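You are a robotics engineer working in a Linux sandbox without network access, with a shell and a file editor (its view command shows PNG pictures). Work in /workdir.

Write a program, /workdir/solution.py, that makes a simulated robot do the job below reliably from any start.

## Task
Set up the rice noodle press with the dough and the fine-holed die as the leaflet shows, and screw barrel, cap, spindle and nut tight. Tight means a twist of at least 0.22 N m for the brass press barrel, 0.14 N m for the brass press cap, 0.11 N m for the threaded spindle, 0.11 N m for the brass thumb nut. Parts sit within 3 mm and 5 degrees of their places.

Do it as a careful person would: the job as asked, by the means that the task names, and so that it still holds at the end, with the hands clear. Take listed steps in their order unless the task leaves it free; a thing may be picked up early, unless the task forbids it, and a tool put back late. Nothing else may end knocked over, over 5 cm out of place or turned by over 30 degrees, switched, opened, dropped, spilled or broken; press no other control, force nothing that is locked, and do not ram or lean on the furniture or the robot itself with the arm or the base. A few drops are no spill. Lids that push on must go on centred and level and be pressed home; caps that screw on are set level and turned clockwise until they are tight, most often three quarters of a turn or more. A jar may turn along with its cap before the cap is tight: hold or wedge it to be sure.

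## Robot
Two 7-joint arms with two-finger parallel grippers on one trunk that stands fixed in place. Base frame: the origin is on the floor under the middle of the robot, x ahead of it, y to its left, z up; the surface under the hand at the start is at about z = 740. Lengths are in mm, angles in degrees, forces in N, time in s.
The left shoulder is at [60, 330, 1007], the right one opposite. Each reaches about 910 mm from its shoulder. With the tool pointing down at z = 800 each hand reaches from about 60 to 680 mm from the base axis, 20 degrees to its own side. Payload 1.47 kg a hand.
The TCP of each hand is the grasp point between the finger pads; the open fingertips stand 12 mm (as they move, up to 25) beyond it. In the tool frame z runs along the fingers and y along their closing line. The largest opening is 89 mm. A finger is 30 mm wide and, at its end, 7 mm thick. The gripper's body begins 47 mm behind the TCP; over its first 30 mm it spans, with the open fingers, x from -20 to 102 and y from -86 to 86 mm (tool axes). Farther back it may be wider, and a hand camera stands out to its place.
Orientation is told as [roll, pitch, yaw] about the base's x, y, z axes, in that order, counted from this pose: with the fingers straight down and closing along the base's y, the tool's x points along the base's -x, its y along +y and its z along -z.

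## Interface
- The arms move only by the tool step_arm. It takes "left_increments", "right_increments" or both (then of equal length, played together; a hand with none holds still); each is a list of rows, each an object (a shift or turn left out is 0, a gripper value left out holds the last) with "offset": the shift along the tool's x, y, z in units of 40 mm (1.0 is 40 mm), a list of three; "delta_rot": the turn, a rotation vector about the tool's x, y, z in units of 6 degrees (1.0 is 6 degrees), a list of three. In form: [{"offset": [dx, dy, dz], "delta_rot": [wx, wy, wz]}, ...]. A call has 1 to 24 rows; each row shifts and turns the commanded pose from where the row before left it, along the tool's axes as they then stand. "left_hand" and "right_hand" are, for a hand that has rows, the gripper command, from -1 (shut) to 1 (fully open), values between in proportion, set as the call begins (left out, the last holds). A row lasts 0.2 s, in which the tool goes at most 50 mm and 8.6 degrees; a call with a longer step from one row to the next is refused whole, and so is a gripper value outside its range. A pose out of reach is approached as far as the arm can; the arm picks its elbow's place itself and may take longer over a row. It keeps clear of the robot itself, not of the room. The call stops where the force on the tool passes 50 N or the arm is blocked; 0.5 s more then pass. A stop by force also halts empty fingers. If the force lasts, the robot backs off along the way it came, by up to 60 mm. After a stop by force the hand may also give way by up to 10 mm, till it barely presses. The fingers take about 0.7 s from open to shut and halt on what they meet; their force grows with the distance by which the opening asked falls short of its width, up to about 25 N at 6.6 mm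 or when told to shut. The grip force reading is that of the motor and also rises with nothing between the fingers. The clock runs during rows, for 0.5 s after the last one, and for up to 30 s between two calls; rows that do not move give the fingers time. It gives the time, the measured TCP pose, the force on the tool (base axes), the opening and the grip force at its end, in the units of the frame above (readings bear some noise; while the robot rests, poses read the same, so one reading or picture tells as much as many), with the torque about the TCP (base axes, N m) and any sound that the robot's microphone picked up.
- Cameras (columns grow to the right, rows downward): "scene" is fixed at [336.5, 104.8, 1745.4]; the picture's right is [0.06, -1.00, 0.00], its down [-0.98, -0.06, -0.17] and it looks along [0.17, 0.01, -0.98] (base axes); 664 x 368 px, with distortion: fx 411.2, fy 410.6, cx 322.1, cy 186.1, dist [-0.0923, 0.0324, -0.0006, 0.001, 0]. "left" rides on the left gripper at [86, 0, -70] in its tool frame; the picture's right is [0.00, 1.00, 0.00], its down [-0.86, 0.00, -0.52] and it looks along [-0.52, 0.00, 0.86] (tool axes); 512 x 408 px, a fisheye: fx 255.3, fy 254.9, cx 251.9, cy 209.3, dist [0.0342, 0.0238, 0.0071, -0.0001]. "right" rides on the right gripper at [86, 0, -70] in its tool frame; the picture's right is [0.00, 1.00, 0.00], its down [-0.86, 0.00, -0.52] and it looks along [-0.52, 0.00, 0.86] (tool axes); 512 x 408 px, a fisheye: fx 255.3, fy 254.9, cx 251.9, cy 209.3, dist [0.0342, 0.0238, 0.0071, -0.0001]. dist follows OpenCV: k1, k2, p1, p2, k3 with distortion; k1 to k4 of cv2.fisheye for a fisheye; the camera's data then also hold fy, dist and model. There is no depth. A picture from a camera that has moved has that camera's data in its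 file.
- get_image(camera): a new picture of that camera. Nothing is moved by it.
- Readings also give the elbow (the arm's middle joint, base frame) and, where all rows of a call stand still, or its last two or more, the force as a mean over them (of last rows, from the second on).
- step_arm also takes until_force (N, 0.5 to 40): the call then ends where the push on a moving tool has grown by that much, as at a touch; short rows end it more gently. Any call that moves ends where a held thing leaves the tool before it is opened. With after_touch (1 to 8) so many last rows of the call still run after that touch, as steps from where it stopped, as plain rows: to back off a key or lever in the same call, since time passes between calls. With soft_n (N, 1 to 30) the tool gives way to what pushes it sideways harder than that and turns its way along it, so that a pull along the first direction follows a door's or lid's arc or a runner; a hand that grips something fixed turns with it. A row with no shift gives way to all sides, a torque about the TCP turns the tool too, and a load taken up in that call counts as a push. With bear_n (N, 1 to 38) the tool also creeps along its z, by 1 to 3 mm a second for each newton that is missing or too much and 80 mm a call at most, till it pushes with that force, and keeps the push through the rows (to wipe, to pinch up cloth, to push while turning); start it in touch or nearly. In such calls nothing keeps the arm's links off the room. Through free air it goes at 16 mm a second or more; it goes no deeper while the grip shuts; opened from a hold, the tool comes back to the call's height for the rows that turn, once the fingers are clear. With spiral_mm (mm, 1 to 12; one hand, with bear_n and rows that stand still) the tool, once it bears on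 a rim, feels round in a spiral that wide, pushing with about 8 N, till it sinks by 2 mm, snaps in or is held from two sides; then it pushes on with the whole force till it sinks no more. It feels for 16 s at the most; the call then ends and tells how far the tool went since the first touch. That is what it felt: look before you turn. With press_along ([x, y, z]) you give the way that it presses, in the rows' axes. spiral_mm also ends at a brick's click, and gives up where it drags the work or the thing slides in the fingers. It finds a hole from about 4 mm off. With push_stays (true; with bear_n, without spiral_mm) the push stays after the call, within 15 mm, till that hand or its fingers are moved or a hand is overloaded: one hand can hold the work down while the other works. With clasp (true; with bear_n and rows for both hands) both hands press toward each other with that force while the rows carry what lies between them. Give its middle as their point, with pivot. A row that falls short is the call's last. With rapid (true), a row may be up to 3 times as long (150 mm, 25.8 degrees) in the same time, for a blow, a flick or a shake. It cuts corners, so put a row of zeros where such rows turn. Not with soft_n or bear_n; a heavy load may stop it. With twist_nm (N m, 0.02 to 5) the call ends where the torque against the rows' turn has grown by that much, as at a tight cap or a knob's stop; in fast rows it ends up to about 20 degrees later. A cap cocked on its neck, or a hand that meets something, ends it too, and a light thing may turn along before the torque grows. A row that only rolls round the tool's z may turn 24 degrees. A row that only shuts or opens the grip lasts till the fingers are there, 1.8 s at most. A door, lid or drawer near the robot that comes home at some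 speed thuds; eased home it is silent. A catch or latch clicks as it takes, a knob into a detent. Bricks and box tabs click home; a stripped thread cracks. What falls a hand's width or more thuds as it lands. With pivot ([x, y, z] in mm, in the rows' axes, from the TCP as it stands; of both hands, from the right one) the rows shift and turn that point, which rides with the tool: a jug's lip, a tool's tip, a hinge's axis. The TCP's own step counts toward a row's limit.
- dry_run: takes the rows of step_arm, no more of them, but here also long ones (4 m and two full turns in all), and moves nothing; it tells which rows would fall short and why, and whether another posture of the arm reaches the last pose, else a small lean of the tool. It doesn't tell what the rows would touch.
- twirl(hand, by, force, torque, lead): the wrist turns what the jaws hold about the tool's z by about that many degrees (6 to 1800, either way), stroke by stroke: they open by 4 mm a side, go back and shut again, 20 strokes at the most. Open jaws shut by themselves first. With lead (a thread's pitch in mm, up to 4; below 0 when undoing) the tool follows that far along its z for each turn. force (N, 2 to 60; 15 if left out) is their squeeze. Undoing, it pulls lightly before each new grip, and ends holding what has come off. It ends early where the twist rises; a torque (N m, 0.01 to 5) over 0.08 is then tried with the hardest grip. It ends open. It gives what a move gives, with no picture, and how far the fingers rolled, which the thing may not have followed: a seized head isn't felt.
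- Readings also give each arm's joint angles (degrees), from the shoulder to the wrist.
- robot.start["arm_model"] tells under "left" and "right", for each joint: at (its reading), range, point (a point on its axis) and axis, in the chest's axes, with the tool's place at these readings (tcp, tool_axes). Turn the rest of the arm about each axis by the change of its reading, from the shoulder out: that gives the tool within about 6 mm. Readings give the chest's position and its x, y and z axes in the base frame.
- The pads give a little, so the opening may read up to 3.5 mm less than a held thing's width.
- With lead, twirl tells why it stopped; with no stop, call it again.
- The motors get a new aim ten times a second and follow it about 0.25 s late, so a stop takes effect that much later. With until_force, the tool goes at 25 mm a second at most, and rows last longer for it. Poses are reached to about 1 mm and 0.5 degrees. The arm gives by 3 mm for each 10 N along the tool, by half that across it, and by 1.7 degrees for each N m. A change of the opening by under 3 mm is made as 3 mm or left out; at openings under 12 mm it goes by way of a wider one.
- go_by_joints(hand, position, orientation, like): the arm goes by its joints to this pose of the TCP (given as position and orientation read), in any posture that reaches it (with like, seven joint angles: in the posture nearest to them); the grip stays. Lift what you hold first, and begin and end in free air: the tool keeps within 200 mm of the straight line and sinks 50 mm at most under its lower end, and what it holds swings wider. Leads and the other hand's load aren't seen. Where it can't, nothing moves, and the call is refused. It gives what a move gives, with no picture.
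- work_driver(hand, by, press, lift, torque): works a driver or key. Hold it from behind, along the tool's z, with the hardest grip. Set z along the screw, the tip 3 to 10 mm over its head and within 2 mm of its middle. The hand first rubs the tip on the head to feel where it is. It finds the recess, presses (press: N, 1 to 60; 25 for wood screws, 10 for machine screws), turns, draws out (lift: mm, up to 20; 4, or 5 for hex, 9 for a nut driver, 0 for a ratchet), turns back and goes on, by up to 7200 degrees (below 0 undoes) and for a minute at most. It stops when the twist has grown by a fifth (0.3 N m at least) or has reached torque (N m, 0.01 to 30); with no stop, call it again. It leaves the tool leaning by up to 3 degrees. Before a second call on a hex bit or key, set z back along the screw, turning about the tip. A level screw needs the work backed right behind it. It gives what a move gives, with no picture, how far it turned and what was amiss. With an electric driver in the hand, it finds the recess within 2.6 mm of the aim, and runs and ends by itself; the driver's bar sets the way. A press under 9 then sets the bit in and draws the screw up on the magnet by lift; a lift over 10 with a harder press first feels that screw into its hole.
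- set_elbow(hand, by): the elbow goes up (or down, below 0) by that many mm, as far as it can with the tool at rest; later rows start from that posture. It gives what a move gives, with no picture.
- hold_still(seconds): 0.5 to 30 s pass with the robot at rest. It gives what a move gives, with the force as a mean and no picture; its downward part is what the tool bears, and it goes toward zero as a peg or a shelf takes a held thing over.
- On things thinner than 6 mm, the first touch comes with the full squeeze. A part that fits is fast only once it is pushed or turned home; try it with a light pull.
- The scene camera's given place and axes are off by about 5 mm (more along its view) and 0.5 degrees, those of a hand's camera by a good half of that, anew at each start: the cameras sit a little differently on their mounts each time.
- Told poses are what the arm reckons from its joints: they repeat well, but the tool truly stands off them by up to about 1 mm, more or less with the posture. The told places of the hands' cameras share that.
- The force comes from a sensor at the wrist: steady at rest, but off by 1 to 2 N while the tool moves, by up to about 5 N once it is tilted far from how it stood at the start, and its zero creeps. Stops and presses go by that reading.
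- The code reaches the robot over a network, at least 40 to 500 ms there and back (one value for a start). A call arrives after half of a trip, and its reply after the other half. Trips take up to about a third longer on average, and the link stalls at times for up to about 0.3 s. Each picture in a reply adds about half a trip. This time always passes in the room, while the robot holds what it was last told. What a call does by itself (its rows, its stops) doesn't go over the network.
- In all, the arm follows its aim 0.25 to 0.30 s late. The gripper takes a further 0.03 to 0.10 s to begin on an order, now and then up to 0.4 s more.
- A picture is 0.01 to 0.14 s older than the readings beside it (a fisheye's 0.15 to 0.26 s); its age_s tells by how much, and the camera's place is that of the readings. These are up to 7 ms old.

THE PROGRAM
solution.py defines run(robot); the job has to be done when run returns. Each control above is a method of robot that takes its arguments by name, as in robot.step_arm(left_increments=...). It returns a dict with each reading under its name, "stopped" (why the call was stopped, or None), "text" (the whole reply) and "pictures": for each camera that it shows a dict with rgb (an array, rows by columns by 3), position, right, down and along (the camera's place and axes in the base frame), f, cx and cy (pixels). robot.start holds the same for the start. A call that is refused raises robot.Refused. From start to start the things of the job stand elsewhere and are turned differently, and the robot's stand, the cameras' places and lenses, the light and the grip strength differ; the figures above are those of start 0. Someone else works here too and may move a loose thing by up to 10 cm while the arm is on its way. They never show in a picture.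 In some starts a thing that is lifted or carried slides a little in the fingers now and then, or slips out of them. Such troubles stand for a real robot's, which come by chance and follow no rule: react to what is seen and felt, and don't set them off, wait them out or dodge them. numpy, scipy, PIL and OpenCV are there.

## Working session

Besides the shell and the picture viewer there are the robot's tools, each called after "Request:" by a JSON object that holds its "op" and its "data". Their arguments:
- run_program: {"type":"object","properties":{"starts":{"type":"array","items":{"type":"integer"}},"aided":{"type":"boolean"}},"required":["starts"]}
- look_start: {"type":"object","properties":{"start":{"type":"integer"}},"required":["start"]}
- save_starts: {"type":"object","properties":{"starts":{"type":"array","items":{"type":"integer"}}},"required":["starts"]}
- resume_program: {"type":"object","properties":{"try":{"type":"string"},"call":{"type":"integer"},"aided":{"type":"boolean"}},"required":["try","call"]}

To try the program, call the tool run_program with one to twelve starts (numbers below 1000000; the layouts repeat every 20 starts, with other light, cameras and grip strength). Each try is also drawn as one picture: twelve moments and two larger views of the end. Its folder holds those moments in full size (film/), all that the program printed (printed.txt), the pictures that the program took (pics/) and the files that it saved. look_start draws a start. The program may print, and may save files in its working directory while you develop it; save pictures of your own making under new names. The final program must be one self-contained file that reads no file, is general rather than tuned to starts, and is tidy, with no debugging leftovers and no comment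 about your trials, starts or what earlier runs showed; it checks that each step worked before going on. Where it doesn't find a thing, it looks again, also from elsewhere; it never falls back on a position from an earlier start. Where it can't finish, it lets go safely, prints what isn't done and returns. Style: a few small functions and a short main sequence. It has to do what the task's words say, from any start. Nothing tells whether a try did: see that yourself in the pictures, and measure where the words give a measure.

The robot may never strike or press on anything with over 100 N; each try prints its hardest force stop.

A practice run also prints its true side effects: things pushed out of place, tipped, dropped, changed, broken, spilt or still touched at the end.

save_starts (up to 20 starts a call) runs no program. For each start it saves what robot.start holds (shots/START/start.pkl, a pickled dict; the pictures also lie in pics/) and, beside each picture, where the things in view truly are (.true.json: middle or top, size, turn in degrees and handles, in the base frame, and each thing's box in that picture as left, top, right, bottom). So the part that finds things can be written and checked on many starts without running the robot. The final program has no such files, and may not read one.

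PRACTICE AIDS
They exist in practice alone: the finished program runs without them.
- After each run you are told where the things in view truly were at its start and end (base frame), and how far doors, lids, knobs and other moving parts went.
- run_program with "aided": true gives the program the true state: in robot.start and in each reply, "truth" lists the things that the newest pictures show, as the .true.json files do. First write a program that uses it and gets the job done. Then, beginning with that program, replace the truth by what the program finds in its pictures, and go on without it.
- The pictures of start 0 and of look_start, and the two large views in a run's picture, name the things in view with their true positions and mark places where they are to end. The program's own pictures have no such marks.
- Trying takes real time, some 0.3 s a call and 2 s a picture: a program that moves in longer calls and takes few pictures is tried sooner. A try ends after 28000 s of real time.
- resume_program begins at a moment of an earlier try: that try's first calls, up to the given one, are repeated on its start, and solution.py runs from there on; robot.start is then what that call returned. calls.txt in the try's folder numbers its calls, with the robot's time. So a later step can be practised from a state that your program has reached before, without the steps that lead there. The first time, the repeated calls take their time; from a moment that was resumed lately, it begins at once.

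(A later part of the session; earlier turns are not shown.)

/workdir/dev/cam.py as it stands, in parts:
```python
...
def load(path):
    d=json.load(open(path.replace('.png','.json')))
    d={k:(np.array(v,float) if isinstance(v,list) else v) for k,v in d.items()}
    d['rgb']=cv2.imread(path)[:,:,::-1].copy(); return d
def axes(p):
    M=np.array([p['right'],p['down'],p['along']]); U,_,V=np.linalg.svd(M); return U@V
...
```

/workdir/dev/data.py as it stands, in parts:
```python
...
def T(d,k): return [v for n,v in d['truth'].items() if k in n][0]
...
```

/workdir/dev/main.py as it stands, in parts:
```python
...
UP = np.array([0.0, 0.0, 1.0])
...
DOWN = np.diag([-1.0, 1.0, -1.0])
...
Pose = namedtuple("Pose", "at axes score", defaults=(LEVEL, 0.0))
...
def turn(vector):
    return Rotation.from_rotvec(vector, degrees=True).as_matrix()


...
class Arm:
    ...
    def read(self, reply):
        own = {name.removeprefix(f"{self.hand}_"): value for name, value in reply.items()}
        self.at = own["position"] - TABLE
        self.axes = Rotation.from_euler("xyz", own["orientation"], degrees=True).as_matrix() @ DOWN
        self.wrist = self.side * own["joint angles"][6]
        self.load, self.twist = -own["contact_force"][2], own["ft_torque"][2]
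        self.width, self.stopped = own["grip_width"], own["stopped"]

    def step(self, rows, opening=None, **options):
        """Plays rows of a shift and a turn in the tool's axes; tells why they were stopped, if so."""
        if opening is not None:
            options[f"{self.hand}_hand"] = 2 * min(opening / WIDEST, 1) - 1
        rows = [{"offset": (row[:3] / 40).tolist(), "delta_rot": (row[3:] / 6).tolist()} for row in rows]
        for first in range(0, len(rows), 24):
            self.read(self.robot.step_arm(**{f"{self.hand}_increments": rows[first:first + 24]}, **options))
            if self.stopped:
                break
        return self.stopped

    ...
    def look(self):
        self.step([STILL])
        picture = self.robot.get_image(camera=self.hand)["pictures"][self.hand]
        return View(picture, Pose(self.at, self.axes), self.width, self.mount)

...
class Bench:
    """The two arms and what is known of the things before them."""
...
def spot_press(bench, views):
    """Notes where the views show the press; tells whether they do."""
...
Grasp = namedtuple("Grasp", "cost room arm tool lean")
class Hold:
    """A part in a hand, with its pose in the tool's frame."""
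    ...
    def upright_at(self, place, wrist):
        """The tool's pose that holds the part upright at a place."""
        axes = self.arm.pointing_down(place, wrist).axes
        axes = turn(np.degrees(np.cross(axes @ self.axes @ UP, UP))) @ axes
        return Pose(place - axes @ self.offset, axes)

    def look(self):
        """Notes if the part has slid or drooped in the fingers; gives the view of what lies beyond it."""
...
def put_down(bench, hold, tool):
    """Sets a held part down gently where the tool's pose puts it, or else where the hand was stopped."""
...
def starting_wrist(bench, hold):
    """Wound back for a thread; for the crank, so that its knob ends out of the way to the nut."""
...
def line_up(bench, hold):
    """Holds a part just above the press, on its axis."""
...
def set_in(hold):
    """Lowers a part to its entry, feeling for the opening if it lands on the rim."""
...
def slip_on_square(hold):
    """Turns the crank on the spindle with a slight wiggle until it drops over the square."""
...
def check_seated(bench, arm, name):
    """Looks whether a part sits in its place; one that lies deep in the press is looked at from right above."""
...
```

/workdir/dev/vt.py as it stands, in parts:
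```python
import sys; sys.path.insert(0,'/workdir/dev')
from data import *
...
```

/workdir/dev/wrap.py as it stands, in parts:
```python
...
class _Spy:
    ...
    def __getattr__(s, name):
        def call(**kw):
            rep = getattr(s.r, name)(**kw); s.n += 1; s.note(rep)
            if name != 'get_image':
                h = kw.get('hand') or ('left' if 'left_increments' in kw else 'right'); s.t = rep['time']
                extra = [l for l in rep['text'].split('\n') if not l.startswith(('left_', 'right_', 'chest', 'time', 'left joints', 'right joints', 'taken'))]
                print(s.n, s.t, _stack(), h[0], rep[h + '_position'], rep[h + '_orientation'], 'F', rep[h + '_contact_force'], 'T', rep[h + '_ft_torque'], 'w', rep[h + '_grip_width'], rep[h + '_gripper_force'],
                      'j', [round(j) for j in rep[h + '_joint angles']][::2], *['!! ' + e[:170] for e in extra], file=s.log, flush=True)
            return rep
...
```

```bash
cd /workdir; cat > tmp/mock.py <<'E'
import sys; sys.path.insert(0,'/workdir/dev')
from vt import *
import copy
class Mock(FakeRobot):
    def __init__(s,k): super().__init__(k); s.s=copy.deepcopy(s.start); s.pic=None
    def step_arm(s,**kw):
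        h='left' if 'left_increments' in kw else 'right'
        p=np.array(s.s[h+'_position'],float); R=Rotation.from_euler('xyz',s.s[h+'_orientation'],degrees=True).as_matrix()@DOWN
        for r in kw[h+'_increments']:
            assert norm(r['offset'])*40<=50 and (norm(r['delta_rot'])*6<=8.6 or norm(r['delta_rot'][:2])==0),r
            p=p+R@r['offset']*40; R=R@turn(np.array(r['delta_rot'])*6)
        s.s[h+'_position']=list(p); s.s[h+'_orientation']=list(Rotation.from_matrix(R@DOWN).as_euler('xyz',degrees=True)); return s.s
    def get_image(s,camera): return {'pictures':{camera:s.pic}}
D=load(10,12); r=Mock(10); b=Bench(r); d=D[51]; g=D[50]; a=b.arms[1]; a.mount=d['mount']
b.press=d['press']; b.fitted=d['fitted']; b.places={k:Pose(*p) for k,p in d['loose'].items()}; b.clutter=np.zeros((0,4))
def go(d): r.s['right_position']=list(d['tcp']); r.s['right_orientation']=list(Rotation.from_matrix(d['R']@DOWN).as_euler('xyz',degrees=True)); r.s['right_grip_width']=24; r.pic=d['pic']; a.read(r.s)
go(g); h=Hold('crank',Grasp(0,0,a,Pose(a.at,a.axes),0),b.places['crank']); go(d); v=h.look(); print(h.offset,h.axes,spot_press(b,[v]),b.press)
t=h.upright_at(b.press+260*UP,starting_wrist(b,h)); print(t.axes@h.axes)
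for f in (lambda:line_up(b,h),lambda:set_in(h),lambda:slip_on_square(h),lambda:check_seated(b,a,'crank'),lambda:check_seated(b,a,'die'),lambda:put_down(b,h,h.origin)):
    try: f(); print('ok')
    except Trouble as e: print(e)
E
python3 tmp/mock.py
```

```text
[-0.11 -0.   27.28] [[-0.99 -0.   -0.14]
 [-0.    1.    0.  ]
 [ 0.14  0.   -0.99]] True [625.89 -16.96   0.  ]
[[ 0.97  0.23  0.  ]
 [-0.23  0.97 -0.  ]
 [-0.   -0.    1.  ]]
the press is not where it seemed to be
the crank met nothing
ok
the crank does not sit in its place
ok
ok
```

Request:
{"op": "run_program", "data": {"starts": [0,4,6,9,10,11,12,14,16,17,18,19], "aided": true}}

```text
start 0: the program ran to its end; ended at 714 s after 452 calls; force stops 0; side effects: none; picture: runs/013_start0/film.png
truly, at the start (base frame, mm): three-legged press stand middle [625.0, 89.0, 787.0], turned -87.0 degrees; fine-holed die middle [380.0, 205.0, 763.0], turned 85.0 degrees; rice dough roll middle [480.0, 137.0, 771.0], turned 93.0 degrees; steel piston middle [672.0, -47.0, 755.0], turned -137.0 degrees; press crank middle [490.0, 27.0, 765.0], turned -97.0 degrees; brass press barrel middle [625.0, 240.0, 785.0], turned 24.0 degrees; brass press cap middle [562.0, -47.0, 757.0], turned -11.0 degrees; threaded spindle middle [366.0, 44.0, 796.0], turned 85.0 degrees; brass thumb nut middle [449.0, -106.0, 747.0], turned 103.0 degrees; tiffin spoon middle [392.0, 368.0, 811.0], turned -90.0 degrees; tiffin fork middle [456.0, 368.0, 811.0], turned -90.0 degrees; star die middle [387.0, 287.0, 763.0], turned 85.0 degrees; wide-holed die middle [373.0, 123.0, 763.0], turned 85.0 degrees; wooden die board middle [377.0, 169.0, 758.0], turned -95.0 degrees; wooden cutlery block middle [424.0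, 370.0, 758.0], turned -90.0 degrees; small steel saucer middle [480.0, 137.0, 745.0], turned 93.0 degrees
truly, at the end (base frame, mm): three-legged press stand middle [625.0, 89.0, 787.0], turned -87.0 degrees; press crank middle [652.0, 102.0, 1009.0], turned 23.0 degrees; brass press barrel middle [621.0, 88.0, 868.0], turned 137.0 degrees; brass press cap middle [621.0, 88.0, 918.0], turned -119.0 degrees; threaded spindle middle [621.0, 88.0, 957.0], turned -154.0 degrees; brass thumb nut middle [621.0, 88.0, 1002.0], turned -89.0 degrees; tiffin spoon middle [392.0, 368.0, 811.0], turned -90.0 degrees; tiffin fork middle [456.0, 368.0, 811.0], turned -90.0 degrees; folded blue t-shirt middle [439.0, -337.0, 771.0], turned -89.0 degrees; wooden cutlery block middle [424.0, 370.0, 758.0], turned -90.0 degrees; teal cup lid middle [399.0, 472.0, 746.0], turned 90.0 degrees; sauce cup middle [484.0, 472.0, 755.0], turned 90.0 degrees; teal cup lid middle [399.0, 558.0, 746.0], turned 90.0 degrees; folded blue t-shirt middle [449.0, -333.0, 750.0], turned -91.0 degrees; stew cup middle [484.0, 558.0, 755.0], turned 90.0 degrees; star die middle [387.0, 287.0, 763.0], turned 85.0 degrees
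SLID 176 259.3 dough:line_up>look [ 0.  -0.   3.3] [-0.  0.  0.]
calls 452 time 714.4 cpu 19

start 4: the program ran to its end; ended at 839 s after 499 calls; force stops 0; side effects: none; picture: runs/013_start4/film.png
truly, at the start (base frame, mm): three-legged press stand middle [511.0, 39.0, 787.0], turned -90.0 degrees; fine-holed die middle [332.0, 63.0, 763.0], turned 98.0 degrees; rice dough roll middle [444.0, 175.0, 771.0], turned 91.0 degrees; steel piston middle [623.0, -154.0, 755.0], turned 93.0 degrees; press crank middle [414.0, -164.0, 765.0], turned -4.0 degrees; brass press barrel middle [632.0, 245.0, 785.0], turned -108.0 degrees; brass press cap middle [537.0, -98.0, 757.0], turned 52.0 degrees; threaded spindle middle [354.0, -97.0, 796.0], turned 98.0 degrees; brass thumb nut middle [582.0, 159.0, 747.0], turned -95.0 degrees; tiffin fork middle [406.0, 318.0, 811.0], turned -90.0 degrees; tiffin spoon middle [342.0, 318.0, 811.0], turned -90.0 degrees; wooden cutlery block middle [374.0, 320.0, 758.0], turned -90.0 degrees; star die middle [321.0, 144.0, 763.0], turned 98.0 degrees; small steel saucer middle [444.0, 175.0, 745.0], turned 91.0 degrees; tiffin carrier lid middle [524.0, 310.0, 754.0], turned 90.0 degrees; sauce cup middle [434.0, 422.0, 755.0], turned 90.0 degrees
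truly, at the end (base frame, mm): three-legged press stand middle [511.0, 39.0, 787.0], turned -90.0 degrees; press crank middle [518.0, 7.0, 1009.0], turned -72.0 degrees; brass press barrel middle [507.0, 39.0, 868.0], turned 128.0 degrees; brass press cap middle [507.0, 39.0, 918.0], turned -33.0 degrees; threaded spindle middle [507.0, 39.0, 957.0], turned -69.0 degrees; brass thumb nut middle [507.0, 39.0, 1002.0], turned 57.0 degrees; tiffin fork middle [406.0, 318.0, 811.0], turned -90.0 degrees; tiffin spoon middle [342.0, 318.0, 811.0], turned -90.0 degrees; folded blue t-shirt middle [389.0, -387.0, 771.0], turned -89.0 degrees; sauce cup middle [434.0, 422.0, 755.0], turned 90.0 degrees; stew cup middle [434.0, 508.0, 755.0], turned 90.0 degrees; folded blue t-shirt middle [399.0, -382.0, 750.0], turned -91.0 degrees; teal cup lid middle [349.0, 422.0, 746.0], turned 90.0 degrees; teal cup lid middle [349.0, 508.0, 746.0], turned 90.0 degrees; wooden cutlery block middle [374.0, 320.0, 758.0], turned -90.0 degrees; tiffin carrier frame middle [529.0, 625.0, 838.0], turned -90.0 degrees
TROUBLE 70 111.4 die:line_up>travel stopped in row 4 (left hand): the held thing left the tool; the commanded pose is now the 
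calls 499 time 838.9 cpu 19

start 6: the program ran to its end; ended at 478 s after 329 calls; force stops 0; side effects: none; picture: runs/013_start6/film.png
truly, at the start (base frame, mm): three-legged press stand middle [609.0, 28.0, 787.0], turned -85.0 degrees; fine-holed die middle [395.0, 162.0, 763.0], turned 95.0 degrees; rice dough roll middle [509.0, 180.0, 771.0], turned 90.0 degrees; steel piston middle [669.0, -108.0, 755.0], turned -86.0 degrees; press crank middle [426.0, -119.0, 765.0], turned -48.0 degrees; brass press barrel middle [690.0, 193.0, 785.0], turned -86.0 degrees; brass press cap middle [603.0, 189.0, 757.0], turned -14.0 degrees; threaded spindle middle [409.0, 2.0, 796.0], turned 95.0 degrees; brass thumb nut middle [530.0, -142.0, 747.0], turned 169.0 degrees; tiffin fork middle [456.0, 318.0, 811.0], turned -90.0 degrees; tiffin spoon middle [392.0, 318.0, 811.0], turned -90.0 degrees; star die middle [387.0, 244.0, 763.0], turned 95.0 degrees; wooden cutlery block middle [424.0, 320.0, 758.0], turned -90.0 degrees; small steel saucer middle [509.0, 180.0, 745.0], turned 90.0 degrees; tiffin carrier lid middle [574.0, 310.0, 754.0], turned 90.0 degrees; wooden die board middle [398.0, 126.0, 758.0], turned -85.0 degrees
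truly, at the end (base frame, mm): three-legged press stand middle [609.0, 28.0, 787.0], turned -85.0 degrees; fine-holed die middle [605.0, 29.0, 821.0], turned 90.0 degrees; rice dough roll middle [509.0, 180.0, 771.0], turned 90.0 degrees; steel piston middle [669.0, -108.0, 755.0], turned -86.0 degrees; press crank middle [426.0, -119.0, 765.0], turned -48.0 degrees; brass press barrel middle [676.0, 244.0, 766.0], turned -163.0 degrees; brass press cap middle [603.0, 189.0, 757.0], turned -14.0 degrees; threaded spindle middle [409.0, 2.0, 796.0], turned 95.0 degrees; brass thumb nut middle [530.0, -142.0, 747.0], turned 169.0 degrees; tiffin spoon middle [392.0, 318.0, 811.0], turned -90.0 degrees; tiffin fork middle [456.0, 318.0, 811.0], turned -90.0 degrees; folded blue t-shirt middle [439.0, -387.0, 771.0], turned -89.0 degrees; teal cup lid middle [399.0, 422.0, 746.0], turned 90.0 degrees; sauce cup middle [484.0, 422.0, 755.0], turned 90.0 degrees; teal cup lid middle [399.0, 508.0, 746.0], turned 90.0 degrees; folded blue t-shirt middle [449.0, -382.0, 750.0], turned -91.0 degrees
TROUBLE 103 134.0 barrel:line_up>travel stopped in row 5 (left hand): the held thing left the tool; the commanded pose is now the 
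TROUBLE 158 215.2 barrel:pick>hover>find_part the barrel is nowhere to be seen
TROUBLE 214 302.0 barrel:pick>hover>find_part the barrel is nowhere to be seen
TROUBLE 271 385.9 barrel:pick>hover>find_part the barrel is nowhere to be seen
TROUBLE 327 472.5 barrel:pick>hover>find_part the barrel is nowhere to be seen
Not fitted: barrel, dough, piston, cap, spindle, crank, nut (the barrel is nowhere to be seen).
calls 329 time 477.7 cpu 22

start 9: the program ran to its end; ended at 757 s after 432 calls; force stops 0; side effects: none; picture: runs/013_start9/film.png
truly, at the start (base frame, mm): three-legged press stand middle [548.0, 30.0, 787.0], turned 76.0 degrees; fine-holed die middle [327.0, 48.0, 763.0], turned 95.0 degrees; rice dough roll middle [468.0, 190.0, 771.0], turned 94.0 degrees; steel piston middle [570.0, -130.0, 755.0], turned -103.0 degrees; press crank middle [409.0, -14.0, 765.0], turned 99.0 degrees; brass press barrel middle [636.0, 239.0, 785.0], turned -96.0 degrees; brass press cap middle [478.0, -122.0, 757.0], turned -37.0 degrees; threaded spindle middle [341.0, -113.0, 796.0], turned 95.0 degrees; brass thumb nut middle [345.0, 244.0, 747.0], turned -18.0 degrees; tiffin fork middle [406.0, 318.0, 811.0], turned -90.0 degrees; tiffin spoon middle [342.0, 318.0, 811.0], turned -90.0 degrees; wide-holed die middle [334.0, -34.0, 763.0], turned 95.0 degrees; star die middle [319.0, 129.0, 763.0], turned 95.0 degrees; small steel saucer middle [468.0, 190.0, 745.0], turned 94.0 degrees; wooden cutlery block middle [374.0, 320.0, 758.0], turned -90.0 degrees; wooden die board middle [330.0, 12.0, 758.0], turned -85.0 degrees
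truly, at the end (base frame, mm): three-legged press stand middle [548.0, 30.0, 787.0], turned 76.0 degrees; press crank middle [575.0, 4.0, 1009.0], turned -48.0 degrees; brass press barrel middle [552.0, 29.0, 868.0], turned -42.0 degrees; brass press cap middle [552.0, 29.0, 918.0], turned 31.0 degrees; threaded spindle middle [552.0, 29.0, 957.0], turned -135.0 degrees; brass thumb nut middle [552.0, 29.0, 1002.0], turned 144.0 degrees; tiffin fork middle [406.0, 318.0, 811.0], turned -90.0 degrees; tiffin spoon middle [342.0, 318.0, 811.0], turned -90.0 degrees; folded blue t-shirt middle [389.0, -387.0, 771.0], turned -89.0 degrees; sauce cup middle [434.0, 422.0, 755.0], turned 90.0 degrees; stew cup middle [434.0, 508.0, 755.0], turned 90.0 degrees; teal cup lid middle [349.0, 422.0, 746.0], turned 90.0 degrees; folded blue t-shirt middle [399.0, -382.0, 750.0], turned -91.0 degrees; teal cup lid middle [349.0, 508.0, 746.0], turned 90.0 degrees; wooden cutlery block middle [374.0, 320.0, 758.0], turned -90.0 degrees; tiffin carrier frame middle [529.0, 625.0, 838.0], turned -90.0 degrees
SLID 158 263.7 dough:line_up>look [-0.  -0.   5.8] [ 0. -0. -0.]
calls 432 time 756.3 cpu 18

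start 10: the program ran to its end; ended at 1010 s after 552 calls; force stops 0; side effects: none; picture: runs/013_start10/film.png
truly, at the start (base frame, mm): three-legged press stand middle [638.0, -25.0, 787.0], turned -90.0 degrees; fine-holed die middle [425.0, 44.0, 763.0], turned 89.0 degrees; rice dough roll middle [612.0, 130.0, 771.0], turned 99.0 degrees; steel piston middle [700.0, -180.0, 755.0], turned 29.0 degrees; press crank middle [506.0, -244.0, 765.0], turned 58.0 degrees; brass press barrel middle [716.0, 151.0, 785.0], turned 60.0 degrees; brass press cap middle [607.0, -152.0, 757.0], turned -67.0 degrees; threaded spindle middle [421.0, -117.0, 796.0], turned 89.0 degrees; brass thumb nut middle [751.0, -52.0, 747.0], turned -99.0 degrees; tiffin spoon middle [442.0, 268.0, 811.0], turned -90.0 degrees; tiffin fork middle [506.0, 268.0, 811.0], turned -90.0 degrees; star die middle [426.0, 126.0, 763.0], turned 89.0 degrees; folded blue t-shirt middle [489.0, -436.0, 771.0], turned -89.0 degrees; wide-holed die middle [423.0, -38.0, 763.0], turned 89.0 degrees; folded blue t-shirt middle [499.0, -432.0, 750.0], turned -91.0 degrees; wooden cutlery block middle [474.0, 270.0, 758.0], turned -90.0 degrees
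truly, at the end (base frame, mm): three-legged press stand middle [568.0, -15.0, 787.0], turned -95.0 degrees; fine-holed die middle [541.0, -5.0, 835.0], turned 99.0 degrees; rice dough roll middle [612.0, 130.0, 771.0], turned 99.0 degrees; steel piston middle [700.0, -180.0, 755.0], turned 29.0 degrees; press crank middle [506.0, -244.0, 765.0], turned 58.0 degrees; brass press barrel middle [716.0, 151.0, 785.0], turned 60.0 degrees; brass press cap middle [607.0, -152.0, 757.0], turned -67.0 degrees; threaded spindle middle [421.0, -117.0, 796.0], turned 89.0 degrees; brass thumb nut middle [714.0, 56.0, 747.0], turned 35.0 degrees; tiffin spoon middle [442.0, 268.0, 811.0], turned -90.0 degrees; folded blue t-shirt middle [489.0, -436.0, 771.0], turned -89.0 degrees; tiffin fork middle [506.0, 268.0, 811.0], turned -90.0 degrees; teal cup lid middle [449.0, 458.0, 746.0], turned 90.0 degrees; teal cup lid middle [449.0, 372.0, 746.0], turned 90.0 degrees; folded blue t-shirt middle [499.0, -432.0, 750.0], turned -91.0 degrees; stew cup middle [534.0, 458.0, 755.0], turned 90.0 degrees
TROUBLE 24 33.1 :survey>calibrate the views of the stand disagree
TROUBLE 123 207.5 die:line_up>travel stopped in row 4 (left hand): the held thing left the tool; the commanded pose is now the 
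TROUBLE 179 307.1 die:pick>hover>find_part the die is nowhere to be seen
TROUBLE 389 712.4 die:pick>hover>find_part the die is nowhere to be seen
TROUBLE 446 814.0 die:pick>hover>find_part the die is nowhere to be seen
TROUBLE 550 1005.3 die:pick>hover>find_part the die is nowhere to be seen
Not fitted: die, barrel, dough, piston, cap, spindle, crank, nut (the die is nowhere to be seen).
calls 552 time 1010.3 cpu 31

start 11: the program ran to its end; ended at 1810 s after 940 calls; force stops 0; side effects: none; picture: runs/013_start11/film.png
truly, at the start (base frame, mm): three-legged press stand middle [504.0, 84.0, 787.0], turned -88.0 degrees; fine-holed die middle [360.0, 142.0, 763.0], turned 93.0 degrees; rice dough roll middle [489.0, 236.0, 771.0], turned 85.0 degrees; steel piston middle [624.0, -15.0, 755.0], turned 89.0 degrees; press crank middle [428.0, -70.0, 765.0], turned -90.0 degrees; brass press barrel middle [589.0, 250.0, 785.0], turned -167.0 degrees; brass press cap middle [502.0, -59.0, 757.0], turned -84.0 degrees; threaded spindle middle [369.0, -19.0, 796.0], turned 93.0 degrees; brass thumb nut middle [288.0, 25.0, 747.0], turned -75.0 degrees; tiffin fork middle [406.0, 368.0, 811.0], turned -90.0 degrees; tiffin spoon middle [342.0, 368.0, 811.0], turned -90.0 degrees; star die middle [355.0, 224.0, 763.0], turned 93.0 degrees; small steel saucer middle [489.0, 236.0, 745.0], turned 85.0 degrees; wide-holed die middle [364.0, 60.0, 763.0], turned 93.0 degrees; wooden die board middle [362.0, 106.0, 758.0], turned -87.0 degrees; wooden cutlery block middle [374.0, 370.0, 758.0], turned -90.0 degrees
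truly, at the end (base frame, mm): three-legged press stand middle [504.0, 84.0, 787.0], turned -88.0 degrees; press crank middle [428.0, -70.0, 765.0], turned -90.0 degrees; brass press barrel middle [500.0, 84.0, 868.0], turned -133.0 degrees; brass press cap middle [500.0, 84.0, 918.0], turned 142.0 degrees; threaded spindle middle [369.0, -19.0, 796.0], turned 93.0 degrees; brass thumb nut middle [288.0, 25.0, 747.0], turned -75.0 degrees; tiffin fork middle [406.0, 368.0, 811.0], turned -90.0 degrees; tiffin spoon middle [342.0, 368.0, 811.0], turned -90.0 degrees; sauce cup middle [434.0, 472.0, 755.0], turned 90.0 degrees; folded blue t-shirt middle [389.0, -337.0, 771.0], turned -89.0 degrees; wooden cutlery block middle [374.0, 370.0, 758.0], turned -90.0 degrees; teal cup lid middle [349.0, 472.0, 746.0], turned 90.0 degrees; stew cup middle [434.0, 558.0, 755.0], turned 90.0 degrees; folded blue t-shirt middle [399.0, -333.0, 750.0], turned -91.0 degrees; teal cup lid middle [349.0, 558.0, 746.0], turned 90.0 degrees; tiffin carrier lid middle [524.0, 360.0, 754.0], turned 90.0 degrees
TROUBLE 421 766.9 spindle:pick>hover the spindle is not where it seemed to be
TROUBLE 549 1020.3 spindle:pick>hover the spindle is not where it seemed to be
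TROUBLE 677 1271.4 spindle:pick>hover the spindle is not where it seemed to be
TROUBLE 807 1535.0 spindle:pick>hover the spindle is not where it seemed to be
TROUBLE 937 1802.6 spindle:pick>hover the spindle is not where it seemed to be
Not fitted: spindle, crank, nut (the spindle is not where it seemed to be).
calls 940 time 1809.8 cpu 53

start 12: the program ran to its end; ended at 707 s after 453 calls; force stops 0; side effects: none; picture: runs/013_start12/film.png
truly, at the start (base frame, mm): three-legged press stand middle [572.0, 11.0, 787.0], turned -91.0 degrees; fine-holed die middle [345.0, 102.0, 763.0], turned 90.0 degrees; rice dough roll middle [480.0, 156.0, 771.0], turned 74.0 degrees; steel piston middle [599.0, -132.0, 755.0], turned 77.0 degrees; press crank middle [419.0, -144.0, 765.0], turned -14.0 degrees; brass press barrel middle [579.0, 144.0, 785.0], turned -102.0 degrees; brass press cap middle [524.0, -132.0, 757.0], turned 96.0 degrees; threaded spindle middle [344.0, -59.0, 796.0], turned 90.0 degrees; brass thumb nut middle [417.0, -58.0, 747.0], turned 142.0 degrees; star die middle [346.0, 184.0, 763.0], turned 90.0 degrees; wide-holed die middle [345.0, 20.0, 763.0], turned 90.0 degrees; tiffin fork middle [406.0, 318.0, 811.0], turned -90.0 degrees; folded blue t-shirt middle [389.0, -387.0, 771.0], turned -89.0 degrees; tiffin spoon middle [342.0, 318.0, 811.0], turned -90.0 degrees; wooden die board middle [345.0, 66.0, 758.0], turned -90.0 degrees; folded blue t-shirt middle [399.0, -382.0, 750.0], turned -91.0 degrees
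truly, at the end (base frame, mm): three-legged press stand middle [572.0, 10.0, 787.0], turned -91.0 degrees; rice dough roll middle [569.0, 8.0, 850.0], turned 70.0 degrees; steel piston middle [568.0, 10.0, 893.0], turned 72.0 degrees; press crank middle [595.0, -9.0, 1009.0], turned -36.0 degrees; brass press barrel middle [568.0, 10.0, 868.0], turned -22.0 degrees; brass press cap middle [568.0, 10.0, 918.0], turned -128.0 degrees; threaded spindle middle [568.0, 10.0, 957.0], turned 147.0 degrees; brass thumb nut middle [568.0, 10.0, 1002.0], turned -55.0 degrees; tiffin fork middle [406.0, 318.0, 811.0], turned -90.0 degrees; tiffin spoon middle [342.0, 318.0, 811.0], turned -90.0 degrees; folded blue t-shirt middle [389.0, -387.0, 771.0], turned -89.0 degrees; sauce cup middle [434.0, 422.0, 755.0], turned 90.0 degrees; stew cup middle [434.0, 508.0, 755.0], turned 90.0 degrees; teal cup lid middle [349.0, 422.0, 746.0], turned 90.0 degrees; folded blue t-shirt middle [399.0, -382.0, 750.0], turned -91.0 degrees; teal cup lid middle [349.0, 508.0, 746.0], turned 90.0 degrees
TROUBLE 151 219.3 dough:line_up>travel stopped in row 2 (left hand): the held thing left the tool; the commanded pose is now the 
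calls 453 time 706.6 cpu 18

start 14: the program ran to its end; ended at 656 s after 437 calls; force stops 0; side effects: none; picture: runs/013_start14/film.png
truly, at the start (base frame, mm): three-legged press stand middle [628.0, 29.0, 787.0], turned -92.0 degrees; fine-holed die middle [391.0, 81.0, 763.0], turned 89.0 degrees; rice dough roll middle [503.0, 188.0, 771.0], turned 88.0 degrees; steel piston middle [709.0, -141.0, 755.0], turned 4.0 degrees; press crank middle [475.0, -107.0, 765.0], turned -89.0 degrees; brass press barrel middle [476.0, 81.0, 785.0], turned 5.0 degrees; brass press cap middle [612.0, -117.0, 757.0], turned 71.0 degrees; threaded spindle middle [390.0, -80.0, 796.0], turned 89.0 degrees; brass thumb nut middle [400.0, -156.0, 747.0], turned 6.0 degrees; tiffin spoon middle [392.0, 318.0, 811.0], turned -90.0 degrees; tiffin fork middle [456.0, 318.0, 811.0], turned -90.0 degrees; star die middle [392.0, 163.0, 763.0], turned 89.0 degrees; folded blue t-shirt middle [439.0, -387.0, 771.0], turned -89.0 degrees; wide-holed die middle [391.0, -1.0, 763.0], turned 89.0 degrees; wooden die board middle [391.0, 45.0, 758.0], turned -91.0 degrees; folded blue t-shirt middle [449.0, -382.0, 750.0], turned -91.0 degrees
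truly, at the end (base frame, mm): three-legged press stand middle [628.0, 29.0, 787.0], turned -92.0 degrees; press crank middle [654.0, 43.0, 1009.0], turned 24.0 degrees; brass press barrel middle [623.0, 29.0, 868.0], turned 122.0 degrees; brass press cap middle [623.0, 29.0, 918.0], turned -53.0 degrees; brass thumb nut middle [623.0, 29.0, 1002.0], turned 155.0 degrees; tiffin spoon middle [392.0, 318.0, 811.0], turned -90.0 degrees; tiffin fork middle [456.0, 318.0, 811.0], turned -90.0 degrees; folded blue t-shirt middle [439.0, -387.0, 771.0], turned -89.0 degrees; teal cup lid middle [399.0, 422.0, 746.0], turned 90.0 degrees; sauce cup middle [484.0, 422.0, 755.0], turned 90.0 degrees; teal cup lid middle [399.0, 508.0, 746.0], turned 90.0 degrees; folded blue t-shirt middle [449.0, -382.0, 750.0], turned -91.0 degrees; stew cup middle [484.0, 508.0, 755.0], turned 90.0 degrees; wooden cutlery block middle [424.0, 320.0, 758.0], turned -90.0 degrees; carrier handle middle [444.0, 625.0, 764.0], turned -90.0 degrees; tiffin carrier frame middle [579.0, 625.0, 838.0], turned -90.0 degrees
SLID 104 139.5 barrel:line_up>look [-0.   0.   3.4] [-0. -0.  0.]
calls 437 time 656.1 cpu 19

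start 16: the program ran to its end; ended at 671 s after 428 calls; force stops 0; side effects: none; picture: runs/013_start16/film.png
truly, at the start (base frame, mm): three-legged press stand middle [500.0, 21.0, 787.0], turned -94.0 degrees; fine-holed die middle [342.0, 70.0, 763.0], turned 92.0 degrees; rice dough roll middle [502.0, 186.0, 771.0], turned 85.0 degrees; steel piston middle [642.0, -55.0, 755.0], turned -134.0 degrees; press crank middle [414.0, -126.0, 765.0], turned 77.0 degrees; brass press barrel middle [625.0, 194.0, 785.0], turned 26.0 degrees; brass press cap middle [485.0, -105.0, 757.0], turned 90.0 degrees; threaded spindle middle [347.0, -91.0, 796.0], turned 92.0 degrees; brass thumb nut middle [627.0, 36.0, 747.0], turned -15.0 degrees; tiffin fork middle [406.0, 318.0, 811.0], turned -90.0 degrees; tiffin spoon middle [342.0, 318.0, 811.0], turned -90.0 degrees; star die middle [340.0, 152.0, 763.0], turned 92.0 degrees; small steel saucer middle [502.0, 186.0, 745.0], turned 85.0 degrees; wooden cutlery block middle [374.0, 320.0, 758.0], turned -90.0 degrees; tiffin carrier lid middle [524.0, 310.0, 754.0], turned 90.0 degrees; wooden die board middle [343.0, 34.0, 758.0], turned -88.0 degrees
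truly, at the end (base frame, mm): three-legged press stand middle [500.0, 21.0, 787.0], turned -94.0 degrees; press crank middle [512.0, -9.0, 1009.0], turned -62.0 degrees; brass press barrel middle [496.0, 21.0, 868.0], turned -103.0 degrees; brass press cap middle [496.0, 21.0, 918.0], turned -38.0 degrees; threaded spindle middle [496.0, 21.0, 957.0], turned 121.0 degrees; brass thumb nut middle [496.0, 21.0, 1002.0], turned 77.0 degrees; tiffin fork middle [406.0, 318.0, 811.0], turned -90.0 degrees; tiffin spoon middle [342.0, 318.0, 811.0], turned -90.0 degrees; folded blue t-shirt middle [389.0, -387.0, 771.0], turned -89.0 degrees; sauce cup middle [434.0, 422.0, 755.0], turned 90.0 degrees; stew cup middle [434.0, 508.0, 755.0], turned 90.0 degrees; folded blue t-shirt middle [399.0, -383.0, 750.0], turned -91.0 degrees; teal cup lid middle [349.0, 422.0, 746.0], turned 90.0 degrees; teal cup lid middle [349.0, 508.0, 746.0], turned 90.0 degrees; wooden cutlery block middle [374.0, 320.0, 758.0], turned -90.0 degrees; tiffin carrier frame middle [529.0, 625.0, 838.0], turned -90.0 degrees
calls 428 time 671.1 cpu 18

start 17: the program ran to its end; ended at 1061 s after 509 calls; force stops 0; side effects: none; picture: runs/013_start17/film.png
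truly, at the start (base frame, mm): three-legged press stand middle [602.0, -8.0, 787.0], turned 5.0 degrees; fine-holed die middle [369.0, 77.0, 763.0], turned 87.0 degrees; rice dough roll middle [476.0, 143.0, 771.0], turned 87.0 degrees; steel piston middle [456.0, -63.0, 755.0], turned -75.0 degrees; press crank middle [523.0, -155.0, 765.0], turned -148.0 degrees; brass press barrel middle [622.0, 143.0, 785.0], turned -36.0 degrees; brass press cap middle [680.0, -163.0, 757.0], turned -19.0 degrees; threaded spindle middle [362.0, -84.0, 796.0], turned 87.0 degrees; brass thumb nut middle [379.0, 224.0, 747.0], turned -85.0 degrees; tiffin spoon middle [392.0, 318.0, 811.0], turned -90.0 degrees; tiffin fork middle [456.0, 318.0, 811.0], turned -90.0 degrees; star die middle [373.0, 159.0, 763.0], turned 87.0 degrees; wooden cutlery block middle [424.0, 320.0, 758.0], turned -90.0 degrees; small steel saucer middle [476.0, 143.0, 745.0], turned 87.0 degrees; tiffin carrier lid middle [574.0, 310.0, 754.0], turned 90.0 degrees; wooden die board middle [368.0, 41.0, 758.0], turned -93.0 degrees
truly, at the end (base frame, mm): three-legged press stand middle [602.0, -8.0, 787.0], turned 4.0 degrees; press crank middle [632.0, -152.0, 751.0], turned -169.0 degrees; brass press barrel middle [602.0, -12.0, 868.0], turned 62.0 degrees; brass press cap middle [602.0, -12.0, 918.0], turned -134.0 degrees; threaded spindle middle [602.0, -12.0, 957.0], turned -157.0 degrees; brass thumb nut middle [379.0, 224.0, 747.0], turned -85.0 degrees; tiffin spoon middle [392.0, 318.0, 811.0], turned -90.0 degrees; tiffin fork middle [456.0, 318.0, 811.0], turned -90.0 degrees; folded blue t-shirt middle [439.0, -387.0, 771.0], turned -89.0 degrees; teal cup lid middle [399.0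, 422.0, 746.0], turned 90.0 degrees; sauce cup middle [484.0, 422.0, 755.0], turned 90.0 degrees; teal cup lid middle [399.0, 508.0, 746.0], turned 90.0 degrees; stew cup middle [484.0, 508.0, 755.0], turned 90.0 degrees; folded blue t-shirt middle [449.0, -382.0, 750.0], turned -91.0 degrees; wooden cutlery block middle [424.0, 320.0, 758.0], turned -90.0 degrees; carrier handle middle [444.0, 625.0, 764.0], turned -90.0 degrees
TROUBLE 326 623.1 crank:line_up>travel stopped in row 7 (right hand): the held thing left the tool; the commanded pose is now the
TROUBLE 415 850.3 crank:pick the fingers did not close on the crank
TROUBLE 449 935.5 crank:pick the fingers did not close on the crank
TROUBLE 475 989.7 crank:pick the fingers did not close on the crank
TROUBLE 506 1053.2 crank:pick the fingers did not close on the crank
Not fitted: crank, nut (the fingers did not close on the crank).
calls 509 time 1060.3 cpu 30

start 18: the program ran to its end; ended at 714 s after 472 calls; force stops 0; side effects: none; picture: runs/013_start18/film.png
truly, at the start (base frame, mm): three-legged press stand middle [566.0, 84.0, 787.0], turned -97.0 degrees; fine-holed die middle [341.0, 133.0, 763.0], turned 90.0 degrees; rice dough roll middle [459.0, 230.0, 771.0], turned 90.0 degrees; steel piston middle [420.0, 95.0, 755.0], turned 13.0 degrees; press crank middle [340.0, -146.0, 765.0], turned 48.0 degrees; brass press barrel middle [615.0, 239.0, 785.0], turned 21.0 degrees; brass press cap middle [531.0, -80.0, 757.0], turned 91.0 degrees; threaded spindle middle [342.0, -28.0, 796.0], turned 90.0 degrees; brass thumb nut middle [278.0, -59.0, 747.0], turned 163.0 degrees; star die middle [341.0, 215.0, 763.0], turned 90.0 degrees; wide-holed die middle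 [342.0, 51.0, 763.0], turned 90.0 degrees; wooden die board middle [342.0, 97.0, 758.0], turned -90.0 degrees; tiffin spoon middle [342.0, 368.0, 811.0], turned -90.0 degrees; tiffin fork middle [406.0, 368.0, 811.0], turned -90.0 degrees; small steel saucer middle [459.0, 230.0, 745.0], turned 90.0 degrees; folded blue t-shirt middle [389.0, -337.0, 771.0], turned -89.0 degrees
truly, at the end (base frame, mm): three-legged press stand middle [565.0, 84.0, 787.0], turned -97.0 degrees; press crank middle [540.0, 111.0, 1009.0], turned 129.0 degrees; brass press barrel middle [561.0, 85.0, 868.0], turned 156.0 degrees; brass press cap middle [561.0, 85.0, 918.0], turned -163.0 degrees; threaded spindle middle [561.0, 85.0, 957.0], turned -138.0 degrees; brass thumb nut middle [561.0, 85.0, 1002.0], turned 103.0 degrees; tiffin fork middle [406.0, 368.0, 811.0], turned -90.0 degrees; tiffin spoon middle [342.0, 368.0, 811.0], turned -90.0 degrees; sauce cup middle [434.0, 472.0, 755.0], turned 90.0 degrees; folded blue t-shirt middle [389.0, -337.0, 771.0], turned -89.0 degrees; wooden cutlery block middle [374.0, 370.0, 758.0], turned -90.0 degrees; teal cup lid middle [349.0, 472.0, 746.0], turned 90.0 degrees; stew cup middle [434.0, 558.0, 755.0], turned 90.0 degrees; folded blue t-shirt middle [399.0, -332.0, 750.0], turned -91.0 degrees; teal cup lid middle [349.0, 558.0, 746.0], turned 90.0 degrees; tiffin carrier lid middle [524.0, 360.0, 754.0], turned 90.0 degrees
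TROUBLE 140 201.0 dough:pick the fingers did not close on the dough
TROUBLE 168 241.0 dough:pick the fingers did not close on the dough
calls 472 time 713.9 cpu 19

start 19: the program ran to its end; ended at 723 s after 425 calls; force stops 0; side effects: none; picture: runs/013_start19/film.png
truly, at the start (base frame, mm): three-legged press stand middle [626.0, -25.0, 787.0], turned 172.0 degrees; fine-holed die middle [400.0, 10.0, 763.0], turned 85.0 degrees; rice dough roll middle [519.0, 133.0, 771.0], turned 95.0 degrees; steel piston middle [760.0, -188.0, 755.0], turned -149.0 degrees; press crank middle [501.0, -122.0, 765.0], turned 97.0 degrees; brass press barrel middle [666.0, 140.0, 785.0], turned 155.0 degrees; brass press cap middle [576.0, -163.0, 757.0], turned 96.0 degrees; threaded spindle middle [386.0, -151.0, 796.0], turned 85.0 degrees; brass thumb nut middle [438.0, 175.0, 747.0], turned -41.0 degrees; tiffin spoon middle [392.0, 268.0, 811.0], turned -90.0 degrees; tiffin fork middle [456.0, 268.0, 811.0], turned -90.0 degrees; wide-holed die middle [393.0, -72.0, 763.0], turned 85.0 degrees; wooden cutlery block middle [424.0, 270.0, 758.0], turned -90.0 degrees; star die middle [408.0, 91.0, 763.0], turned 85.0 degrees; wooden die board middle [397.0, -26.0, 758.0], turned -95.0 degrees; small steel saucer middle [519.0, 133.0, 745.0], turned 95.0 degrees
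truly, at the end (base frame, mm): three-legged press stand middle [626.0, -25.0, 787.0], turned 172.0 degrees; press crank middle [652.0, -43.0, 1009.0], turned -42.0 degrees; brass press barrel middle [627.0, -21.0, 868.0], turned 30.0 degrees; brass press cap middle [627.0, -21.0, 918.0], turned -2.0 degrees; threaded spindle middle [627.0, -21.0, 957.0], turned -129.0 degrees; brass thumb nut middle [627.0, -21.0, 1002.0], turned -167.0 degrees; folded blue t-shirt middle [439.0, -437.0, 771.0], turned -89.0 degrees; tiffin spoon middle [392.0, 268.0, 811.0], turned -90.0 degrees; tiffin fork middle [456.0, 268.0, 811.0], turned -90.0 degrees; teal cup lid middle [399.0, 458.0, 746.0], turned 90.0 degrees; folded blue t-shirt middle [449.0, -432.0, 750.0], turned -91.0 degrees; stew cup middle [484.0, 458.0, 755.0], turned 90.0 degrees; teal cup lid middle [399.0, 372.0, 746.0], turned 90.0 degrees; sauce cup middle [484.0, 372.0, 755.0], turned 90.0 degrees; carrier handle middle [444.0, 575.0, 764.0], turned -90.0 degrees; tiffin carrier frame middle [579.0, 575.0, 838.0], turned -90.0 degrees
calls 425 time 723.0 cpu 18
```

```bash
cd /workdir; for s in 4 6 10 12 17; do echo == $s; grep -B3 -A0 "left the tool" runs/013_start$s/log.txt | grep -v TROUBLE | sed -E 's/stopped in row ([0-9]+) \((left|right) hand\): /r\1 /; s/; the commanded[^!]*//; s/, /,/g; s/ j \[[^]]*\]//; s/ +/ /g' | cut -c1-260; done; python3 - <<'E'
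import sys; sys.path.insert(0,'dev')
from vt import *
for s,k,n in((4,'fine',70),(6,'barrel',103),(10,'fine',123),(12,'dough',151),(17,'crank',326)):
    D=load(s,13); a=[d for d in D if d['n']<n][-1]; b=[d for d in D if d['n']>n][3]
    print(s,T(a,k)['centre'],T(b,k))
E
```

```text
== 4
67 LOOK 19 die:pick ring [506.5 39. ] -90.0 known [507.3 38.7 0. ] TRUE [332.0,63.0,763.0] bottom 22.0 tilt 0 yaw 98.0 rel [-0.6 0.6 20.2]
68 107.7 die:pick>settle>move l [332.9,62.8,783.2] [0.5,0.0,119.8] F [0.0,-0.1,0.0] T [0.02,-0.01,0.01] w 68.8 0.1
69 109.7 die:pick>grip l [332.7,62.7,783.3] [0.1,-0.2,119.8] F [-0.3,-0.2,0.1] T [0.0,0.01,0.01] w 50.7 20.6
70 111.4 die:line_up>travel>move l [332.5,62.8,926.7] [0.0,-0.1,119.8] F [-0.2,0.3,0.0] T [-0.03,-0.03,0.0] w 28.9 2.2 !! heard: thud !! r4 the held thing left the tool
== 6
100 130.3 barrel:pick>settle l [690.4,194.3,812.5] [0.0,-0.1,-149.9] F [-0.3,-0.9,0.2] T [0.13,-0.04,-0.01] w 70.0 0.1
101 131.3 barrel:pick>settle l [691.1,193.5,812.6] [-0.1,0.2,-150.1] F [-0.1,-0.9,0.0] T [0.12,-0.03,-0.01] w 70.0 0.0
102 132.5 barrel:pick>grip l [691.2,193.5,812.6] [-0.1,0.2,-150.1] F [0.1,-0.9,0.2] T [0.15,-0.03,0.0] w 51.6 22.0
103 134.0 barrel:line_up>travel>move l [690.0,193.6,962.2] [0.0,0.4,-150.0] F [-0.4,-0.8,-0.4] T [0.11,-0.05,-0.01] w 0.0 11.3 !! r5 the held thing left the tool
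== 10
120 202.1 die:pick>settle>move l [423.8,42.7,783.3] [-0.4,-0.1,45.3] F [0.0,0.1,0.0] T [-0.01,-0.01,0.01] w 68.8 0.0
121 204.1 die:pick>grip l [424.0,42.5,783.5] [-0.4,-0.1,45.3] F [0.0,0.0,-0.1] T [0.0,0.01,0.01] w 50.4 27.6
122 205.8 die:line_up>travel>move l [423.9,42.2,926.1] [-0.1,0.0,45.1] F [0.2,-0.5,-0.3] T [0.08,0.04,0.01] w 50.4 27.2
123 207.5 die:line_up>travel>move l [563.6,-14.3,925.3] [0.3,0.0,49.3] F [0.0,-0.4,-0.5] T [0.07,-0.01,0.01] w 0.0 20.9 !! r4 the held thing left the tool
== 12
148 LOOK 27 dough:pick ring [567.5 11.1] -91.0 known [567.7 10.8 0. ] TRUE [480.0,156.0,771.0] bottom 4.0 tilt 0 yaw 74.0 rel [ 0.3 0.1 35.5]
149 217.3 dough:pick>settle>move l [479.8,156.4,806.6] [-0.1,0.4,-165.0] F [0.3,-0.4,0.0] T [0.05,0.04,0.0] w 58.9 0.0
150 218.3 dough:pick>grip l [480.1,156.4,806.9] [-0.1,0.4,-165.0] F [0.4,-0.4,0.1] T [0.04,0.04,-0.01] w 34.4 10.8
151 219.3 dough:line_up>travel>move l [480.2,156.0,856.3] [-0.1,0.4,-165.0] F [0.3,-0.7,-0.3] T [0.08,0.05,0.0] w 34.4 0.0 !! r2 the held thing left the tool
== 17
323 LOOK 45 crank:pick ring [602.3 -12.5] 4.0 known [603.5 -12.3 0. ] TRUE [523.0,-155.0,765.0] bottom 0.0 tilt 0 yaw -148.0 rel [-33.7 -0.7 0.6]
324 619.2 crank:pick>settle>move r [551.7,-137.1,766.0] [0.4,0.0,-147.7] F [0.2,-1.3,0.0] T [0.19,0.02,-0.01] w 41.9 0.1
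325 620.8 crank:pick>grip r [551.6,-136.7,765.9] [0.3,-0.1,-147.7] F [0.1,-1.1,-0.1] T [0.17,0.04,-0.01] w 23.9 28.3
326 623.1 crank:line_up>travel>move r [552.1,-137.5,985.0] [0.4,0.0,-147.6] F [0.1,-0.9,0.5] T [0.14,0.01,0.0] w 0.0 22.6 !! r7 the held thing left the tool
4 [332.0, 63.0, 763.0] {'name': 'fine-holed die', 'centre': [329.0, 58.0, 763.0], 'size': [51.0, 51.0, 3.0], 'yaw': 100.0, 'tilt': 0, 'foot_top_z': [762.0, 765.0]}
6 [690.0, 193.0, 785.0] {'name': 'brass press barrel', 'centre': [676.0, 244.0, 766.0], 'size': [52.0, 52.0, 90.0], 'yaw': -163.0, 'tilt': 90, 'foot_top_z': [735.0, 797.0]}
10 [425.0, 44.0, 763.0] {'name': 'fine-holed die', 'centre': [541.0, -5.0, 835.0], 'size': [51.0, 51.0, 3.0], 'yaw': 99.0, 'tilt': 0, 'foot_top_z': [834.0, 837.0]}
12 [480.0, 156.0, 771.0] {'name': 'rice dough roll', 'centre': [480.0, 156.0, 771.0], 'size': [41.0, 41.0, 55.0], 'yaw': 74.0, 'tilt': 0, 'foot_top_z': [744.0, 799.0]}
17 [523.0, -155.0, 765.0] {'name': 'press crank', 'centre': [631.0, -147.0, 751.0], 'size': [93.0, 24.0, 50.0], 'yaw': -176.0, 'tilt': 90, 'foot_top_z': [738.0, 765.0]}
```

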